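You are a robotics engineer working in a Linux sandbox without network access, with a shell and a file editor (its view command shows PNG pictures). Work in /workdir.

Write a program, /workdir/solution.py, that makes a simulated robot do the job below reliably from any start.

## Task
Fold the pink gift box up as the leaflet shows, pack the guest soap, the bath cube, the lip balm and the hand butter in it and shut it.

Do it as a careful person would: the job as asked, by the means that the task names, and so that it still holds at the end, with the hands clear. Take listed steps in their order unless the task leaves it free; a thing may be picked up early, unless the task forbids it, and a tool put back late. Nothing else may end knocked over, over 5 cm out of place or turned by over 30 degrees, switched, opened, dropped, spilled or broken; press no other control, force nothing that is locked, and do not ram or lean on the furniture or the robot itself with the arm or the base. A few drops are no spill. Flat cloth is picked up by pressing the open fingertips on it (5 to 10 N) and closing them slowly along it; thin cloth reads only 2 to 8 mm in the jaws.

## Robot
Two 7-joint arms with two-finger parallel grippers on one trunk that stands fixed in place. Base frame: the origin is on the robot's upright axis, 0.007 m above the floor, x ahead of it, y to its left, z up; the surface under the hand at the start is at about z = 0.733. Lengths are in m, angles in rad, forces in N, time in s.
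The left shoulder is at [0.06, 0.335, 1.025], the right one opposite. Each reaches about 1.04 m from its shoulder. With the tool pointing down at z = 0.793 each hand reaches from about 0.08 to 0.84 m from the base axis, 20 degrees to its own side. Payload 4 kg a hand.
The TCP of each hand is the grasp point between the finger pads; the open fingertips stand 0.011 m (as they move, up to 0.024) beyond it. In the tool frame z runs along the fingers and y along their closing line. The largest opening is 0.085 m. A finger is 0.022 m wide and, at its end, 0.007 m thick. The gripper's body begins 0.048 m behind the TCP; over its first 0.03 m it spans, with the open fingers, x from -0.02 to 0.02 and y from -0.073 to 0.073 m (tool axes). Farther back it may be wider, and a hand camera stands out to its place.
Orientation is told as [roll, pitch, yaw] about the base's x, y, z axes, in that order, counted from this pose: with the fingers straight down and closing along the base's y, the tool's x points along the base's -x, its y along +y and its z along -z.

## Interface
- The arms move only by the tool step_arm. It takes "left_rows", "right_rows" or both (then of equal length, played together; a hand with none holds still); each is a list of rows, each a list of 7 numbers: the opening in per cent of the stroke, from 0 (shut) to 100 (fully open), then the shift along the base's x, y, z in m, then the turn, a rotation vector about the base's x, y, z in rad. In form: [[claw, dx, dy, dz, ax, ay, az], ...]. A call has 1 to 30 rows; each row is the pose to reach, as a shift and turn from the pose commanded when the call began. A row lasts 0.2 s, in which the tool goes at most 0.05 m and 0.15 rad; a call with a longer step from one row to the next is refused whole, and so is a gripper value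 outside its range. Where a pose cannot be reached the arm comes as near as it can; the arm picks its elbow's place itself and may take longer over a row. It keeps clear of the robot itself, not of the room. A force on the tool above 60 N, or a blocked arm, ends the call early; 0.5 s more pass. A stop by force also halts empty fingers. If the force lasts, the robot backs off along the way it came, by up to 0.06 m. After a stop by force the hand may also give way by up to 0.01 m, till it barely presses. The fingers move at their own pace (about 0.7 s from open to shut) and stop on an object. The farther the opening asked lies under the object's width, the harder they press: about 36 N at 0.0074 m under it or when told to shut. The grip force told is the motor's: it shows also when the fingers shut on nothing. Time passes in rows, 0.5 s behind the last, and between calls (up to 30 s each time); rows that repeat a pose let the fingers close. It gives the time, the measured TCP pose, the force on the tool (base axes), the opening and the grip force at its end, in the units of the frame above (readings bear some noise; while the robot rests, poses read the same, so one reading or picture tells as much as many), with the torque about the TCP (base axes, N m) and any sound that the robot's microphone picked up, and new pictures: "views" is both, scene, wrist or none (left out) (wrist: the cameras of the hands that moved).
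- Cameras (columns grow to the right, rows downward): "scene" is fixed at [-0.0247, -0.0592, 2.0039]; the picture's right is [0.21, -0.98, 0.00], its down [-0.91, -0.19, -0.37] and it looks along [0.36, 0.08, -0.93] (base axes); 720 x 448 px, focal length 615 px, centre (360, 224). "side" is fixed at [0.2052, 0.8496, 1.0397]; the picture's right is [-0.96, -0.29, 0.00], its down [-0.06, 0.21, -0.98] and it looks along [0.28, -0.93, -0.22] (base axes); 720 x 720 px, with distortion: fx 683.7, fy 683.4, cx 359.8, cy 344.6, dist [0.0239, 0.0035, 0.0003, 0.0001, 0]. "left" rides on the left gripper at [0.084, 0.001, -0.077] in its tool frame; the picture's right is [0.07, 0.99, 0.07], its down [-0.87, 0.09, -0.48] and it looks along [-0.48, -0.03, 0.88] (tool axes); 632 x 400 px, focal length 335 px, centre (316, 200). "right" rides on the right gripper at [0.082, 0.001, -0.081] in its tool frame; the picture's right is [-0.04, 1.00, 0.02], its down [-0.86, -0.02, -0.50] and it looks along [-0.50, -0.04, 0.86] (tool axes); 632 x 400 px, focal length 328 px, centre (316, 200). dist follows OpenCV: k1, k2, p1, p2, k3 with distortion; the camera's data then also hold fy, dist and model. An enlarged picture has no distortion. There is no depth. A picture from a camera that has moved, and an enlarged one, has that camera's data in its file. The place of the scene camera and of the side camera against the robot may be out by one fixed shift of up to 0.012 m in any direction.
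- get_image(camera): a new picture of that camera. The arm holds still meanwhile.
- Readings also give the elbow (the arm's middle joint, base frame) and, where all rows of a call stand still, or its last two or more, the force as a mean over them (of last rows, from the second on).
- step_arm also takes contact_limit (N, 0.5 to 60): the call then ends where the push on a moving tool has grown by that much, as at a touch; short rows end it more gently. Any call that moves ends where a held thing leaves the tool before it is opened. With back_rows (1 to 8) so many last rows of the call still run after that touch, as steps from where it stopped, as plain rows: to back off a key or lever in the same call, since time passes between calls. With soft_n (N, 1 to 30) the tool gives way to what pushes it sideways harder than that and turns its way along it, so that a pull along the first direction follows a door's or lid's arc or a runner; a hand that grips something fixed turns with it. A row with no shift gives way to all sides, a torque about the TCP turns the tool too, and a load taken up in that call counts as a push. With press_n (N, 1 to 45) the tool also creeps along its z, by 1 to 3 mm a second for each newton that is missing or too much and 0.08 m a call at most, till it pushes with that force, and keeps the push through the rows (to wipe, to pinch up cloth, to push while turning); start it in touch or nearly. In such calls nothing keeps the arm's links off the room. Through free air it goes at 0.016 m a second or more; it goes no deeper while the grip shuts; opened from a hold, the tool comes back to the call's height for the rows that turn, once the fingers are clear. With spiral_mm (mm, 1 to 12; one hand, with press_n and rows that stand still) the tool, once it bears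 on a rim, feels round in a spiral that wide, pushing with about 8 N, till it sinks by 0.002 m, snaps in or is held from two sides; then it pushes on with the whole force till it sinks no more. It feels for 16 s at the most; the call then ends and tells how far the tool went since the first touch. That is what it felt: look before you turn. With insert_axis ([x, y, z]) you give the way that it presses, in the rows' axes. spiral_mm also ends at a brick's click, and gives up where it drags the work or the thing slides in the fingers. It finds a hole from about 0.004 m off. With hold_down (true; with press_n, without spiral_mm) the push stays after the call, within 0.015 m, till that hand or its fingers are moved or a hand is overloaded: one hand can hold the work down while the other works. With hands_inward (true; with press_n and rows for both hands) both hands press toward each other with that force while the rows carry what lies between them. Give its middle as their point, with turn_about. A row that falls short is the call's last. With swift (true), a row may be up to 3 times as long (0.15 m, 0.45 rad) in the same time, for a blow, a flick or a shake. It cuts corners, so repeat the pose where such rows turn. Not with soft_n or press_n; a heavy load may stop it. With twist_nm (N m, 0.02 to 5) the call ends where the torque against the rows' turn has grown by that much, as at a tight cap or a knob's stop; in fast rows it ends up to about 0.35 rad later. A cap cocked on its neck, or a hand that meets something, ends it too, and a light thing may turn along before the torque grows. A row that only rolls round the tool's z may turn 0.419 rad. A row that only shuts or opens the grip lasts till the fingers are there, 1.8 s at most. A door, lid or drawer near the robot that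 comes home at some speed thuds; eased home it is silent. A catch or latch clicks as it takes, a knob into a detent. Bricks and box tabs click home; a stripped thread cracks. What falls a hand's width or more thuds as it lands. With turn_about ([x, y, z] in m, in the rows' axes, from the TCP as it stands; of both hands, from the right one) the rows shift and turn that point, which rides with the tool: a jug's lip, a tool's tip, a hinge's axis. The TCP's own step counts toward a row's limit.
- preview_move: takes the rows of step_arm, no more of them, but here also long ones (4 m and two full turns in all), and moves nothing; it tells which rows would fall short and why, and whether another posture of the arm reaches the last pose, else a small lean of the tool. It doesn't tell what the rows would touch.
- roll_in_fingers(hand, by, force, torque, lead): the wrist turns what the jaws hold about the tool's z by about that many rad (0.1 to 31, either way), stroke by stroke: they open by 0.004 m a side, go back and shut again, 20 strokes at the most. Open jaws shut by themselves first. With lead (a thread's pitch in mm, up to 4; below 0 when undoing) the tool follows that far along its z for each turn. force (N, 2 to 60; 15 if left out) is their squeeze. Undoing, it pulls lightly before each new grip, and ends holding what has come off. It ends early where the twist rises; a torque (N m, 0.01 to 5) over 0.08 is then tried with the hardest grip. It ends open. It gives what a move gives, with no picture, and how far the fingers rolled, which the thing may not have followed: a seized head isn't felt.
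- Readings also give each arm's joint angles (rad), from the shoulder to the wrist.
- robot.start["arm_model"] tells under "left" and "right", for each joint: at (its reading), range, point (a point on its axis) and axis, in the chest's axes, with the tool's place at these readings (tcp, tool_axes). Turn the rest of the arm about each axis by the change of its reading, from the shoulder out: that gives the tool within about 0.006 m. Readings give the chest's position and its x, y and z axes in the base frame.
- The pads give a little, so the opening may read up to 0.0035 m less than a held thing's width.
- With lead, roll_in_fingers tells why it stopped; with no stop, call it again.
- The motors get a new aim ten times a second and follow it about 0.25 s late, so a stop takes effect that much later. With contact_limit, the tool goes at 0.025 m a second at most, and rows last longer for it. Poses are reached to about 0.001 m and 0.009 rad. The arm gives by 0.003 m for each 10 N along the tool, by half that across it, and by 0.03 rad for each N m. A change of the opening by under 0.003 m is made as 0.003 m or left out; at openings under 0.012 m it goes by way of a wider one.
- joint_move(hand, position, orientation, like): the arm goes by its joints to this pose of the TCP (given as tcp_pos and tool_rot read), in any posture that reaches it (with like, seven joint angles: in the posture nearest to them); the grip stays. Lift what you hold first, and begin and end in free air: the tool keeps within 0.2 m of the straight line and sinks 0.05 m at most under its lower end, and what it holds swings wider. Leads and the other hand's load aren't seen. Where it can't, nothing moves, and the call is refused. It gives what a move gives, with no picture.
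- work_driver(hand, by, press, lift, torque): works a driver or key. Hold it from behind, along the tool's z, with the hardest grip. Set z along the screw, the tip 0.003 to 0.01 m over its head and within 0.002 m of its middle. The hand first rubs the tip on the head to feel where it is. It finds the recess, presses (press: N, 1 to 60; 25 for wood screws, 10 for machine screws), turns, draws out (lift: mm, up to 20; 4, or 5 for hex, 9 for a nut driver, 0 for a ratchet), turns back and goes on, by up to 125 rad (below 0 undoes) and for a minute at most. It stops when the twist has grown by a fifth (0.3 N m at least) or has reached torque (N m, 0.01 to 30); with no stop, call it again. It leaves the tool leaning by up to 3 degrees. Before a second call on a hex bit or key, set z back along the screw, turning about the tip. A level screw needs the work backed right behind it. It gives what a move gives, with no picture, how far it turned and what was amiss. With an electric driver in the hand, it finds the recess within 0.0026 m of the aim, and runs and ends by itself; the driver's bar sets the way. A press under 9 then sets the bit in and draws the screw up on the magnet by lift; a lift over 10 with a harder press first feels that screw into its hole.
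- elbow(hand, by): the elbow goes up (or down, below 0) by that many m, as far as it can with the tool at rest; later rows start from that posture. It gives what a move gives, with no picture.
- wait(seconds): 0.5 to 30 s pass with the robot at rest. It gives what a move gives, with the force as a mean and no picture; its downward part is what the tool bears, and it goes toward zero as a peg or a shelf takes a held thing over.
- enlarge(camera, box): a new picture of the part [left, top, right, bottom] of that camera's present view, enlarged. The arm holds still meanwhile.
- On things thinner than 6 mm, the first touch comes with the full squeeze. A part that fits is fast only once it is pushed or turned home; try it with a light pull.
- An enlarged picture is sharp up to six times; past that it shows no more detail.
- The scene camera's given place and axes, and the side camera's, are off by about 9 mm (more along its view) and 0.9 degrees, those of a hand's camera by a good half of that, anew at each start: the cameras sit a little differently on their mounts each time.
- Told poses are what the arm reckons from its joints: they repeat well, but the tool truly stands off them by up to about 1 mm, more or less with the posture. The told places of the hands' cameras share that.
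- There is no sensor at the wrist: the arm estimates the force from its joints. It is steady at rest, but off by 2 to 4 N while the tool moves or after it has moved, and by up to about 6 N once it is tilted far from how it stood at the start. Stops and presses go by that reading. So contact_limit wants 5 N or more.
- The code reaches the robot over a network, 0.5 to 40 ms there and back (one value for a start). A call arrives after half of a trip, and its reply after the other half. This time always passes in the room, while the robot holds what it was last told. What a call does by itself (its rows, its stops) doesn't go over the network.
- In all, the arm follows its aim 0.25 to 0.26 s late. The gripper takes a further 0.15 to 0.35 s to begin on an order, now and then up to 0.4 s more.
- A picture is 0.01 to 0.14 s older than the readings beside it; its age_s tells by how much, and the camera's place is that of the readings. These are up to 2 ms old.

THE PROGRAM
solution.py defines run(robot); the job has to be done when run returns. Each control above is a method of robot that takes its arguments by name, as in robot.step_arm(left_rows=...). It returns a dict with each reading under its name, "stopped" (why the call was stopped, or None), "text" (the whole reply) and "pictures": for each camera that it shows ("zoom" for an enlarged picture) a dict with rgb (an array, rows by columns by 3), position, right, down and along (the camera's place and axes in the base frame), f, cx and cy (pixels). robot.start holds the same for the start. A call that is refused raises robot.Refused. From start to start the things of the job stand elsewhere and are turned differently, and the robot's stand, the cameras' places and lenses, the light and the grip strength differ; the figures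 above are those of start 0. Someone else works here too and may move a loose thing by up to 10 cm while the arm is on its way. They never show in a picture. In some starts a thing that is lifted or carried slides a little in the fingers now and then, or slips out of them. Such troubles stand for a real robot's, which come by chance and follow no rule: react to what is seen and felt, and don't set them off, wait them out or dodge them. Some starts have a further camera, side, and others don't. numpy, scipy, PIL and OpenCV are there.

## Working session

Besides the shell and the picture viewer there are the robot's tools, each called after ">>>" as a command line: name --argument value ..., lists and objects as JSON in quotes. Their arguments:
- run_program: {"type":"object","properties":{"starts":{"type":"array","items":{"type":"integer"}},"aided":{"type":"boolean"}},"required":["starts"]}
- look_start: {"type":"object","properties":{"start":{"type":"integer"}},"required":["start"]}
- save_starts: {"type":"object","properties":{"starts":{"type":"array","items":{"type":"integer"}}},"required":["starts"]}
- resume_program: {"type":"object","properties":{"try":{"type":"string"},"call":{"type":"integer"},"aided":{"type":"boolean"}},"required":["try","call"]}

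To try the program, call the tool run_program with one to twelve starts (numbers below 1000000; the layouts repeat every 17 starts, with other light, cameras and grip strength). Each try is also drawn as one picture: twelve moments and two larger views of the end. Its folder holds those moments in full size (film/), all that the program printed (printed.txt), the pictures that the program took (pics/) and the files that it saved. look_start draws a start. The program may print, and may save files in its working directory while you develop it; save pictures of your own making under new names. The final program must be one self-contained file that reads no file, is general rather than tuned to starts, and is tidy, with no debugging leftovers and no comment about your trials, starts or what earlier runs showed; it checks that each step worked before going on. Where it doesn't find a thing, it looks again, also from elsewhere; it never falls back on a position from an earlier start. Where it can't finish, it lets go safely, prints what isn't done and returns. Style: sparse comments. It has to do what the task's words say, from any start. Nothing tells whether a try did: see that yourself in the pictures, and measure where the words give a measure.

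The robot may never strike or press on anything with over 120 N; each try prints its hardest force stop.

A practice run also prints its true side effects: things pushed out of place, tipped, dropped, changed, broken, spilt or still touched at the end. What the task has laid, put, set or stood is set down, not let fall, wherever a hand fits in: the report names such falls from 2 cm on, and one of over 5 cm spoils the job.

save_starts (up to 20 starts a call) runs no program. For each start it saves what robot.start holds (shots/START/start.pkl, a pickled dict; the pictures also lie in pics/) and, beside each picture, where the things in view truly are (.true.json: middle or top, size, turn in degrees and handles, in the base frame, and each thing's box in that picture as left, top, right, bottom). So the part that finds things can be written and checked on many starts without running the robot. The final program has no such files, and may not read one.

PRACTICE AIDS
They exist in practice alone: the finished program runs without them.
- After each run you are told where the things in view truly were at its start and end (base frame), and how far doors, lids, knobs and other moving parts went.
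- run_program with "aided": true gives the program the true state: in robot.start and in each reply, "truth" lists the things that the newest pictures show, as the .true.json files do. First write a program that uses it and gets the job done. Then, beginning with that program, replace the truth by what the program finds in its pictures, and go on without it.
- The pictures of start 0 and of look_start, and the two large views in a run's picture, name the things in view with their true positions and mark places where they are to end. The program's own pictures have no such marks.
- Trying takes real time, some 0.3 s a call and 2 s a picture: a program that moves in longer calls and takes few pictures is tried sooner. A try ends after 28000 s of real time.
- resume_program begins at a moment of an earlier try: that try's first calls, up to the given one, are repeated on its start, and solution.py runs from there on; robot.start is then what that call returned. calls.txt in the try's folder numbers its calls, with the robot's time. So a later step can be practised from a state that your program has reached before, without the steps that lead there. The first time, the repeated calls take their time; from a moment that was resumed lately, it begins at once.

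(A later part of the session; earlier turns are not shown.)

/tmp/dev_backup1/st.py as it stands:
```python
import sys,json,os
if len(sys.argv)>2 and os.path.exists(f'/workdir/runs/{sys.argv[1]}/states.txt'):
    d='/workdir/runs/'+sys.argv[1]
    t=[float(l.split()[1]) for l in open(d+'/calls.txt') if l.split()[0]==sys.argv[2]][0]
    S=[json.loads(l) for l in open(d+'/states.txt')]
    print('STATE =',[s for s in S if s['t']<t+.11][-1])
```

```bash
cd /workdir/dev && ls && cat mk.sh && cat a_base.py
```

```text
a_base.py
b_eyes.py
c_job.py
d_dev.py
ds.py
e1.py
e2.py
e3.py
elb.py
flt.sh
geo.py
last.sh
lay.py
lib0.py
mk.sh
mont.py
old
out.sh
pe.py
roll.py
rs.py
sim.py
st.py
util.py
#!/bin/bash
# mk.sh 'body of run' [TRY CALL]
cd /workdir/dev; { cat a_base.py; [ -f b_eyes.py ] && cat b_eyes.py; cat c_job.py d_dev.py; python3 st.py $2 $3; echo; echo "def run(robot):"; echo "$1" | sed 's/^/    /'; } > ../solution.py; python3 -m py_compile ../solution.py
"""Folds the pink gift box, packs the four gifts and shuts the lid.

Lengths are in mm and angles in degrees. The box frame has its origin on the table under the
middle of the box's floor, x along the box to the right, y toward the lid and z up.
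"""
import re
from collections import namedtuple
from contextlib import suppress
from functools import partial
from itertools import product
from types import SimpleNamespace

import cv2
import numpy as np
from scipy.spatial.transform import Rotation

SIDE = {'left': -1, 'right': 1}
OTHER = {'left': 'right', 'right': 'left'}
CAMERAS = ('left', 'right', 'scene')
TOOL_DOWN = np.diag([-1., 1., -1.])
CARD = 3.0
Gift = namedtuple('Gift', 'hue hue_range saturation colour_heights area is_round place')
GIFTS = {
    'guest soap': Gift(270, 32, .27, (7, 24), 2000, False, (33, 22)),
    'bath cube': Gift(52, 24, .45, (7, 27), 1200, False, (36, -21)),
    'lip balm': Gift(128, 32, .3, (16, 22), 1000, True, (-37, -20)),
    'hand butter': Gift(26, 20, .5, (18, 26), 1150, True, (-37, 23)),
}
HARDEST_AIMS = (('right', -17, -10, 177, 30, 34), ('right', 241, -6, 45, 42, 0), ('right', 105, 237, 18, 55, 0),
                ('right', 30, -39, 113, 0, -7), ('right', 120, 15, 16, 40, -14), ('left', 120, 15, 16, 40, -14),
                ('left', 75, 18, 16, 15, -14), ('left', 160, 110, 130, 60, 0))
HAND_ROOM = ((10, -122), (50, -122), (240, -20), (240, 10), (-235, -6), (170, 268))
SIDE_CREASES = ('outer wall', 'wall top', 'inner wall')
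WALL_FOOT = np.array([90.8, 1.5])


class Failed(Exception):
    pass


def check(condition, trouble):
    if not condition:
        raise Failed(trouble)


def vec(*a):
    return np.array(a, float)


def rot(x=0., y=0., z=0.):
    return cv2.Rodrigues(np.radians(vec(x, y, z)))[0]


def polar(r, a):
    return r * vec(np.cos(np.radians(a)), np.sin(np.radians(a)))


def wrap(a, period=360):
    return (a + period / 2) % period - period / 2


def span(a, b, step):
    return np.linspace(a, b, int(np.ceil(abs(b - a) / step)) + 1)


def make_panels():
    """name: (parent, point on the crease, axis of the crease, outline on the flat blank)"""
    def whole(half):
        return half + [(-x, y) for x, y in half[::-1]]

    panels = {
        'floor': ('table', (0, 54), (-1, 0), whole([(90.8, -54), (90.8, 54)])),
        'front wall': ('floor', (0, -54), (-1, 0), whole([(4, -101.7), (9, -106), (10.5, -111.4),
                                                          (87.5, -111.4), (87.5, -54)])),
        'back wall': ('table', (0, 54), (1, 0), whole([(87.5, 54), (87.5, 112)])),
        'lid': ('back wall', (0, 112), (1, 0), whole([(79.5, 112), (79.5, 216.3)])),
        'tuck flap': ('lid', (0, 216.3), (1, 0), whole([(75, 216.3), (75, 247), (72, 257),
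                                                        (63.5, 265.2), (53, 267.7)])),
    }
    ear = [(87.5, 56.5), (133, 56.5), (136.5, 60.5), (136.5, 94), (112, 107.5), (87.5, 110)]
    wing = [(79.5, 114), (88, 115), (103.5, 124), (116.5, 139.5), (128, 158), (128, 192.5), (79.5, 209)]
    for side, s in SIDE.items():
        for name, parent, at, outline in (
                ('front ear', 'front wall', 87.5, [(x, -y) for x, y in ear[::-1]]),
                ('back ear', 'back wall', 87.5, ear),
                ('lid wing', 'lid', 79.5, wing),
                ('outer wall', 'floor', 90.8, [(90.8, -55), (148.7, -55.3), (148.7, 55.3), (90.8, 55)]),
                ('wall top', side + ' outer wall', 148.7, [(148.7, -51), (155.5, -51), (155.5, 51), (148.7, 51)]),
                ('inner wall', side + ' wall top', 155.5, [(155.5, -51), (210.7, -48), (210.7, 48), (155.5, 51)])):
            panels[f'{side} {name}'] = (parent, (s * at, 0), (0, -s), [(s * x, y) for x, y in outline[::s]])
    return panels


PANELS = make_panels()


def tip_offset(gap):
    """How far the fingertips stand beyond the TCP at this opening."""
    return np.sqrt(57.5 ** 2 - (gap / 2 - 5.7) ** 2) - 33


def finger_standoff(end, angle):
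    """From the middle of the shut fingertips to the middle of a wall they touch; 180 is square on."""
    corners = ((6.5, 0), (13, 6)) if end > 0 else ((11, 0),)
    return CARD / 2 + max(corner @ polar(1, 90 - angle) for corner in np.array(corners))


def tool_pose(aim):
    """An aim is fingertip x, y, z, lean of the wrist along x and y, yaw and gap, in the base frame."""
    axes = rot(-aim[4], aim[3]) @ rot(z=aim[5]) @ TOOL_DOWN
    return aim[:3] - axes[:, 2] * tip_offset(aim[6]), axes


def raised(aim, by):
    return aim + vec(0, 0, by, 0, 0, 0, 0)


def reach_margin(hand, aim):
    """Roughly how many mm the arm has to spare at this aim, before its elbow or wrist is at an end."""
    place, axes = tool_pose(aim)
    line = place - 309.5 * axes[:, 2] - (60, -335 * SIDE[hand], 1025)
    length = np.linalg.norm(line)
    line /= length
    up = vec(0, 0, 1) - line[2] * line
    bend = np.arccos(np.clip((length ** 2 + 314.4 ** 2 - 420.8 ** 2) / (2 * length * 314.4), -1, 1))
    forearm = np.cos(bend) * line - np.sin(bend) * up / np.linalg.norm(up)
    return min(length - 245, 730 - length, 4 * (117 - np.degrees(np.arccos(forearm @ axes[:, 2]))))


def turn_between(a, b):
    return Rotation.from_matrix(b @ a.T).as_rotvec()


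class Arms:
    def __init__(self, robot):
        self.robot = robot
        self.reading = robot.start
        self.aim = {h: self.measured(h, vec(0, 0, 0, 0, 0, 0, 85)) for h in SIDE}
        self.clicks = 0

    def measured(self, hand, near=None):
        """The aim at which the hand stands, with the gap and the winding of the aim `near`."""
        near = self.aim[hand] if near is None else near
        turn = Rotation.from_euler('xyz', self.reading[hand + '_tool_rot']).as_matrix()
        up = turn[:, 2]
        lean = up[:2] * np.degrees(np.arccos(np.clip(up[2], -1, 1))) / max(np.hypot(*up[:2]), 1e-9)
        flat = rot(lean[1], -lean[0]) @ turn
        yaw = near[5] + wrap(np.degrees(np.arctan2(flat[1, 0], flat[0, 0])) - near[5])
        tip = 1000 * vec(*self.reading[hand + '_tcp_pos']) - up * tip_offset(near[6])
        return np.r_[tip, lean, yaw, near[6]]

    def gap(self, hand):
        return max(0., 1000 * self.reading[hand + '_finger_gap'])

    def force(self, hand):
        return vec(*self.reading[hand + '_wrist_force'])

    def grips(self, hand):
        return self.gap(hand) > 1.3 and self.reading[hand + '_gripper_force'] > 9

    def move(self, ways, step=45., hold=0, carrying=False, **options):
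        """Leads each hand through its list of aims, at most `step` mm a row; tells what stopped it."""
        ways = {h: np.reshape(way, (-1, 7)) for h, way in ways.items()}
        goals = [{h: way[min(i, len(way) - 1)] for h, way in ways.items()} for i in range(max(map(len, ways.values())))]
        goals += goals[-1:] * hold
        for _ in range(20):
            rows = self.rows_through(goals, step)[:30]
            for h in ways:
                rows = self.spare_elbow(h, rows)
            call = {}
            for h in ways:
                place, axes = tool_pose(self.aim[h])
                call[h + '_rows'] = [np.r_[goals[i][h][6] / .85, (tool_pose(row[h])[0] - place) / 1000,
                                           turn_between(axes, tool_pose(row[h])[1])].tolist() for i, row in rows]
            self.call('step_arm', **call, **options)
            stop, short = self.reading['stopped'], 'out of reach' in self.reading['text']
            ended = re.search(r'row (\d+)', stop or '')
            i, row = rows[min(int(ended[1]), len(rows)) - 1 if ended else -1]
            for h in ways:
                measured = self.measured(h, row[h])
                astray = np.linalg.norm((measured - row[h])[:3]) > 2.5 + .9 * np.linalg.norm(self.force(h))
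                self.aim[h] = measured if stop or short or astray else row[h].copy()
            if short and max(np.linalg.norm((self.aim[h] - rows[-1][1][h])[:6]) for h in ways) > 5:
                return 'out of reach'
            if stop and (carrying or 'left the tool' not in stop):
                return stop
            goals = goals[i + (row is goals[i] and not stop):]
            if not goals:
                return None
        return 'no headway'

    def rows_through(self, goals, step):
        rows, now = [], self.aim
        for i, goal in enumerate(goals):
            count = 1
            for h in goal:
                shift, turn = np.linalg.norm((goal[h] - now[h])[:6].reshape(2, 3), axis=1)
                reach = abs(tip_offset(goal[h][6]) - tip_offset(now[h][6]))
                count = max(count, shift / step, turn / 8.3, (shift + reach + .45 * turn) / 49)
            count = int(np.ceil(count - 1e-6))
            rows += [(i, {h: now[h] + (goal[h] - now[h]) * k / count for h in goal}) for k in range(1, count)]
            rows.append((i, goal))
            now = goal
        return rows

    def spare_elbow(self, hand, rows):
        """Long turns of the hand can sink the elbow to the table: lifts it, and keeps as many rows as are safe."""
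        turns = [np.linalg.norm((row[hand] - self.aim[hand])[3:6]) for _, row in rows]
        if self.reading[hand + '_elbow'][2] < .98 and max(turns) > 15:
            with suppress(Failed):
                self.call('elbow', hand=hand, by=.12)
        safe = max(20, 230 * (self.reading[hand + '_elbow'][2] - .85))
        return rows[:next((i for i, turn in enumerate(turns) if turn > safe), None)]

    def unwind(self, hand, aim):
        """Goes to the aim by the joints, into the posture with the elbow up and out."""
        place, axes = tool_pose(aim)
        angles = Rotation.from_matrix(axes @ TOOL_DOWN).as_euler('xyz')
        self.call('joint_move', hand=hand, position=(place / 1000).tolist(), orientation=angles.tolist(),
                  like=[-.5, .4, -.8, 1.7, .3, 1.3, 1.2])
        self.aim[hand] = self.measured(hand, aim)

    def wait(self, seconds):
        self.call('wait', seconds=seconds)

    def call(self, control, **arguments):
        try:
            self.reading = getattr(self.robot, control)(**arguments)
        except self.robot.Refused as refusal:
            raise Failed(f'a move was refused: {refusal}') from refusal
        self.clicks += sum(line.count('click') for line in self.reading['text'].splitlines() if 'heard' in line)
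```

```bash
cd /workdir/dev && cat b_eyes.py
```

```text
TAB_SLOTS = [np.add([(-2, -11), (-2, 11), (2, 11), (2, -11)], (x, y)) for x in (-83.7, 83.7) for y in (-28.6, 28.6)]


def draw_blank():
    """Which panel lies where on the flat blank, in cells of half a mm from (-220, -120)."""
    cells = np.full((800, 880), -1, np.int32)
    for i, (*_, outline) in enumerate(PANELS.values()):
        cv2.fillPoly(cells, [np.int32(np.add(outline, (220, 120)) * 2)], i)
    return cv2.fillPoly(cells, np.int32(np.add(TAB_SLOTS, (220, 120)) * 2), -1)


BLANK = draw_blank()


def panel_at(places):
    column, row = np.moveaxis(np.clip((places + (220, 120)) * 2, 0, (879, 799)).astype(int), -1, 0)
    return BLANK[row, column]


def make_marks():
    """Points round all panels and slots: their panel, place and outward direction, and which are on cuts or slots."""
    loops = [(i, outline, False) for i, (*_, outline) in enumerate(PANELS.values())]
    loops += [(0, outline, True) for outline in TAB_SLOTS]
    marks = []
    for panel, loop, slot in loops:
        for a, b in zip(np.array(loop), np.roll(loop, -1, 0)):
            length = np.linalg.norm(b - a)
            out = vec(b[1] - a[1], a[0] - b[0]) / length
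            for place in np.linspace(a, b, 2 * int(np.ceil(length / 7)) + 1)[1::2]:
                cut = panel_at(place + out) < 0
                marks.append((panel, (*(place if cut else place + out), 0), (*out, 0), cut, slot))
    return SimpleNamespace(**dict(zip(('panel', 'place', 'out', 'cut', 'slot'), map(np.array, zip(*marks)))))


MARKS = make_marks()


def panel_frames(box):
    """For each panel, the 4x4 matrix from the middle layer of the flat blank to the base frame."""
    frames = {'table': np.eye(4)}
    frames['table'][:3] = np.c_[rot(z=box['yaw']), (box['x'], box['y'], box['z'] + CARD / 2)]
    for name, (parent, point, axis, _) in PANELS.items():
        turn, point = rot(*vec(*axis) * box[name]), vec(*point, 0)
        frames[name] = frames[parent] @ np.vstack([np.c_[turn, point - turn @ point], (0, 0, 0, 1)])
    return np.array([frames[name] for name in PANELS])


def carried(frames, points):
    return np.einsum('nij,nj->ni', frames[:, :3, :3], points) + frames[:, :3, 3]


def first_hit(frames, eye, points):
    """How far behind each point the line of sight first meets the card."""
    start = np.einsum('kji,kj->ki', frames[:, :3, :3], eye - frames[:, :3, 3])[:, None]
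    distance = np.linalg.norm(points - eye, axis=1)
    way = (points - eye) / distance[:, None] @ frames[:, :3, :3]
    run = (vec(-1.4, 1.4)[:, None, None] - start[..., 2]) / (way[..., 2] + 1e-12)
    hit = panel_at(start[..., :2] + run[..., None] * way[..., :2]) == np.arange(len(frames))[:, None]
    return np.where(hit & (run > 0), run, np.inf).min((0, 1)) - distance


class View:
    """A picture with its camera, corrected by `trim`, and the balls that stand for the hands in it."""

    def __init__(self, camera, picture, trim, balls):
        self.camera, self.picture, self.balls = camera, picture, balls
        self.rgb = cv2.GaussianBlur(np.float32(picture['rgb']), (0, 0), .7)
        red, green, blue = cv2.split(self.rgb)
        self.pink = red - green - np.maximum(0, green - blue) + np.maximum(0, self.rgb.min(2) - 230)
        self.middle = vec(picture['cx'], picture['cy']) - .5
        self.mount(trim)

    def mount(self, trim):
        axes = np.array([self.picture[k] for k in ('right', 'down', 'along')])
        self.eye = 1000 * vec(*self.picture['position']) + trim[:3] @ axes
        self.axes = rot(*trim[3:6]) @ axes
        self.focal = self.picture['f'] * (1 + trim[6] / 100)

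    def project(self, points):
        seen = (points - self.eye) @ self.axes.T
        return self.middle + self.focal * seen[..., :2] / np.maximum(seen[..., 2:], 1)

    def sight(self, pixels):
        return (pixels - self.middle) / self.focal @ self.axes[:2] + self.axes[2]

    def shows(self, points):
        """Whether the points lie in the picture, with no hand in front of them."""
        pixels = self.project(points)
        way, to_ball = points - self.eye, self.balls[:, :3] - self.eye
        along, square = way @ to_ball.T, (way ** 2).sum(1)[:, None]
        part = np.clip(along / square, 0, 1)
        clear = (to_ball ** 2).sum(1) - 2 * part * along + part ** 2 * square > self.balls[:, 3] ** 2
        return clear.all(1) & (pixels > 4).all(1) & (pixels < vec(*self.pink.shape[::-1]) - 5).all(1)

    def sample(self, image, pixels, border=cv2.BORDER_CONSTANT):
        return cv2.remap(image, np.float32(pixels), None, cv2.INTER_LINEAR, borderMode=border)

    def edges(self, frames, panels=None):
        """The marks at which this view should show pink giving way to the table or to a cut edge."""
        chosen = np.isin(MARKS.panel, [i for i, name in enumerate(PANELS) if panels is None or name in panels])
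        own = frames[MARKS.panel]
        facing = np.einsum('ni,ni->n', own[:, :3, 2], self.eye - own[:, :3, 3])
        local = MARKS.place + np.outer(np.sign(facing), (0, 0, CARD / 2))
        i = np.flatnonzero(chosen & (abs(facing) > 2) & self.shows(carried(own, local)))
        own, local, out = own[i], local[i], MARKS.out[i]
        points = carried(own, local)
        pixels = self.project(points)
        normal = (self.project(carried(own, local + np.cross(out, (0, 0, 1)))) - pixels)[:, ::-1] * (1, -1)
        normal /= np.linalg.norm(normal, axis=1)[:, None] + 1e-9
        slope = ((self.project(carried(own, local + out)) - pixels) * normal).sum(1)
        normal *= np.sign(slope)[:, None]
        rim = ((self.project(carried(own, local * (1, 1, -1))) - pixels) * normal).sum(1).clip(0) * MARKS.cut[i]
        scale = self.focal / ((points - self.eye) @ self.axes[2])
        across = normal @ self.axes[:2] / scale[:, None]

        def hit(outward):
            return first_hit(frames, self.eye, points + across * np.reshape(outward, (-1, 1)))

        bare = np.isinf(hit(rim + .7 + .5 * scale)) & np.isinf(hit(rim + 3.5))
        striped = (MARKS.slot[i] | (rim > 2)) & (hit(2) > 1) & (abs(slope) > .15)
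        keep = (hit(0) > -2) & np.isfinite(hit(-2.5 - scale * ~MARKS.cut[i])) & (bare | striped)
        found = dict(panel=MARKS.panel[i], local=local, points=points, pixels=pixels, normal=normal, scale=scale)
        return SimpleNamespace(**{key: value[keep] for key, value in found.items()})

    def cover(self, frames):
        """How much more pink than table lies within the box's silhouette."""
        rows, columns = np.mgrid[6:self.pink.shape[0]:12, 6:self.pink.shape[1]:12].reshape(2, -1)
        inside = np.isfinite(first_hit(frames, self.eye, self.eye + self.sight(np.c_[columns, rows])))
        return np.clip(self.pink[rows, columns] / 20, -1, 1) @ inside

    def misses(self, edges, reach):
        """How many pixels outward of each edge the pink truly ends; infinite if not within `reach` mm."""
        if not len(edges.scale):
            return np.zeros(0)
        limit = np.minimum(1.5 + reach * edges.scale, 45)
        steps = np.arange(-int(limit.max()) - 2, int(limit.max()) + 3)
        line = self.sample(self.pink, edges.pixels[:, None] + steps[:, None] * edges.normal[:, None], cv2.BORDER_REPLICATE)
        inside, outside, drop = line[:, :-4], line[:, 4:], line[:, :-2] - line[:, 2:]
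        before, here, after = drop[:, :-2], drop[:, 1:-1], drop[:, 2:]
        ends = (here >= before) & (here > after) & (inside - outside > 12) & (outside < .5 * inside) & (inside > -8)
        miss = steps[2:-2] + (after - before) / np.maximum(2 * (2 * here - before - after), 1e-6)
        miss = np.where(ends & (abs(miss) < limit[:, None]), miss, np.inf)
        return miss[np.arange(len(miss)), abs(miss).argmin(1)]


def with_children(names):
    names = set(names)
    for name, (parent, *_) in PANELS.items():
        if parent in names:
            names.add(name)
    return names


def agreement(views, box, reach):
    """How many of the box's edge points are seen where they should be, and how many there are."""
    frames = panel_frames(box)
    misses = np.concatenate([view.misses(view.edges(frames), reach) for view in views])
    return np.isfinite(misses).sum(), len(misses)


def fit_box(views, box, leeway, panels=None, reaches=(16, 12, 8, 5, 3, 2), trims=None):
    """Fits the values named in `leeway`, and the cameras' `trims` if given, to the edges in the views."""
    box, trims = dict(box), trims or {}
    spread = np.r_[list(leeway.values()), [4, 4, 5, .5, .5, .5, 1] * len(trims)]
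    total = np.concatenate([np.zeros(len(leeway)), *trims.values()])
    for reach in reaches:
        frames = panel_frames(box)
        nudged = [panel_frames({**box, name: box[name] + .1}) for name in leeway]
        rows, misses, noise, width = [], [], [], []
        for view in views:
            edges = view.edges(frames, panels)
            miss = view.misses(edges, reach)
            moved = [view.project(carried(other[edges.panel], edges.local)) for other in nudged]
            for camera, trim in trims.items():
                for nudge in np.eye(7) * .1 * (camera == view.camera):
                    view.mount(trims[view.camera] + nudge)
                    moved.append(view.project(edges.points))
            found = np.isfinite(miss)
            rows.append(10 * ((np.array(moved) - edges.pixels) * edges.normal).sum(2).T[found])
            misses.append(miss[found])
            noise.append(2 * np.hypot(1, edges.scale[found]))
            width.append(.5 + reach / 4 * edges.scale[found])
        rows, misses, noise, width = map(np.concatenate, (rows, misses, noise, width))
        change = np.zeros(len(total))
        for _ in range(4):
            weighted = rows.T / (noise ** 2 * (1 + ((misses - rows @ change) / width) ** 2))
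            change = np.linalg.solve(weighted @ rows + np.diag(spread ** -2.), weighted @ misses - total / spread ** 2)
        total += change
        for name, by in zip(leeway, change):
            box[name] += by
        for trim, by in zip(trims.values(), change[len(leeway):].reshape(-1, 7)):
            trim += by
        for view in views if trims else ():
            view.mount(trims[view.camera])
    return box


def match(views, box):
    seen, count = agreement(views, box, 1.5)
    return seen / (count + 10)


def likeness(views, box):
    seen, count = agreement(views, box, 2.)
    return seen - .4 * count + .4 * sum(view.cover(panel_frames(box)) for view in views)


def scan_crease(views, box, name):
    """The angle of this crease that the views bear out best, with a leaning to the expected one."""
    angles = {'floor': span(0, 40, 2), 'back wall': span(0, 120, 2), 'lid': span(-21, 96, 3)}.get(name, span(-32, 140, 4))
    return max(angles, key=lambda a: likeness(views, {**box, name: a}) - .05 * abs(a - box[name]))


def track_box(views, box, folded):
    """Follows the box from where it was last seen; `folded` holds the creases that moved and their likely angles."""
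    box = {**box, **folded}
    pose = {'x': 8, 'y': 8, 'yaw': 3}
    box = fit_box(views, box, pose, set(PANELS) - with_children(folded))
    for name in PANELS:
        if name in folded:
            box[name] = scan_crease(views, box, name)
    angles = {name: 8 if name in folded else 3 for name in PANELS if name != 'floor' or name in folded}
    return fit_box(views, box, {**pose, **angles}, reaches=(8, 5, 3, 2, 2))


def search_box(views, box, reach, turn):
    """The place and yaw, out of a wide range, at which most of the card falls on pink."""
    cell, margin, size = 8, 36, 2 * (reach // 8) + 1
    steps = cell * (np.arange(size + 2 * margin) - size // 2 - margin)
    origin = vec(box['x'], box['y'], box['z'] + CARD / 2)
    grid = origin + np.stack(np.meshgrid(steps, steps, cell * np.arange(29), indexing='ij'), -1)
    pink = sum(view.sample(np.clip(view.pink / 12, -1, 1), view.project(grid).reshape(len(steps), -1, 2))
               for view in views).reshape(grid.shape[:3])
    found = []
    for yaw in box['yaw'] + span(-turn, turn, 4):
        points = carried(panel_frames({**box, 'yaw': yaw})[MARKS.panel], MARKS.place - 5 * MARKS.out)[::3]
        cells = np.rint((points - origin) / cell + (margin, margin, 0)).astype(int).clip(0)
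        score = sum(pink[i:i + size, j:j + size, k] for i, j, k in cells)
        x, y = origin[:2] + steps[margin + np.array(np.unravel_index(score.argmax(), score.shape))]
        found.append((score.max(), x, y, yaw))
    return {**box, **dict(zip(('x', 'y', 'yaw'), max(found)[1:]))}


def free_table(views, box):
    """A function that tells how far places lie within the free part of the table; outside it is below 0."""
    corner, cell = vec(0, -500), 4
    grid = np.dstack([corner + cell * np.dstack(np.mgrid[:240, :350]), np.full((240, 350), box['z'])])
    under_blank = panel_at(((grid - (box['x'], box['y'], 0)) @ rot(z=box['yaw']))[..., :2]) >= 0
    free = cv2.dilate(np.uint8(under_blank), np.ones((3, 3), np.uint8))
    for view in views:
        edges = view.edges(panel_frames(box))
        if len(edges.scale) > 30:
            red, _, blue = cv2.split(view.rgb)
            tint = (blue - red) / (blue + red + 20)
            table = np.median(view.sample(tint, [edges.pixels + 15 * edges.normal * edges.scale[:, None]]))
            shown = view.shows(grid.reshape(-1, 3)).reshape(free.shape)
            free |= shown & (view.sample(tint, view.project(grid)) > .7 * table - .025)
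    for operation, size in ((cv2.MORPH_CLOSE, 3), (cv2.MORPH_OPEN, 15)):
        free = cv2.morphologyEx(free, operation, np.ones((size, size), np.uint8))
    room = cell * (cv2.distanceTransform(free, cv2.DIST_L2, 5) - cv2.distanceTransform(1 - free, cv2.DIST_L2, 5))
    return lambda places: room[tuple(np.clip(np.rint((places - corner) / cell), 0, (239, 349)).astype(int).T)]


def spot_gifts(view, name, table):
    """The footprints of whatever has this gift's colour and about its size, the nearest in hue first."""
    gift = GIFTS[name]
    hue, saturation, value = cv2.split(cv2.cvtColor(view.rgb / 255, cv2.COLOR_RGB2HSV))
    least = np.interp(hue, (10, 22), (.8, gift.saturation))
    mask = np.uint8((abs(hue - gift.hue) < gift.hue_range) & (saturation > least) & (saturation * value > .04))
    mask = cv2.morphologyEx(cv2.medianBlur(mask, 3), cv2.MORPH_CLOSE, np.ones((5, 5), np.uint8))
    found = []
    for contour in cv2.findContours(mask, cv2.RETR_EXTERNAL, cv2.CHAIN_APPROX_NONE)[0]:
        hull = cv2.convexHull(contour)[:, 0]
        rays = view.sight(hull)
        if cv2.contourArea(hull) < 30 or rays[:, 2].max() > -.2:
            continue
        layers = [np.float32(view.eye[:2] + rays[:, :2] * (table + z - view.eye[2]) / rays[:, 2:])
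                  for z in gift.colour_heights]
        area, outline = cv2.intersectConvexConvex(*layers)
        if .3 < area / gift.area < 1.8:
            place, (a, b), angle = cv2.minAreaRect(outline)
            own = cv2.fillConvexPoly(np.zeros_like(mask), hull, 1) & mask
            found.append(SimpleNamespace(place=vec(*place), length=max(a, b), width=min(a, b), yaw=angle + 90 * (a > b),
                                         is_round=area < .87 * a * b, off_hue=abs(np.median(hue[own > 0]) - gift.hue)))
    return sorted(found, key=lambda spot: spot.off_hue)


def hand_balls(aim, whole):
    """Rows of x, y, z and radius that cover the fingers, and with `whole` also the hand and forearm."""
    tip, half = tip_offset(aim[6]), aim[6] / 2
    balls = [(0, s * (half + y), tip - z, r) for s in (-1, 1)
             for y, z, r in ((4, 8, 15), (8, 25, 18), (14, 45, 24), (24, 70, 28))]
    if whole:
        balls += [(0, 0, -90, 48), (0, 0, -150, 55), (0, 0, -220, 55), (0, 0, -290, 60), (75, 0, -100, 45)]
    place, axes = tool_pose(aim)
    return np.array([(*(place + axes @ ball[:3]), ball[3]) for ball in balls])
```

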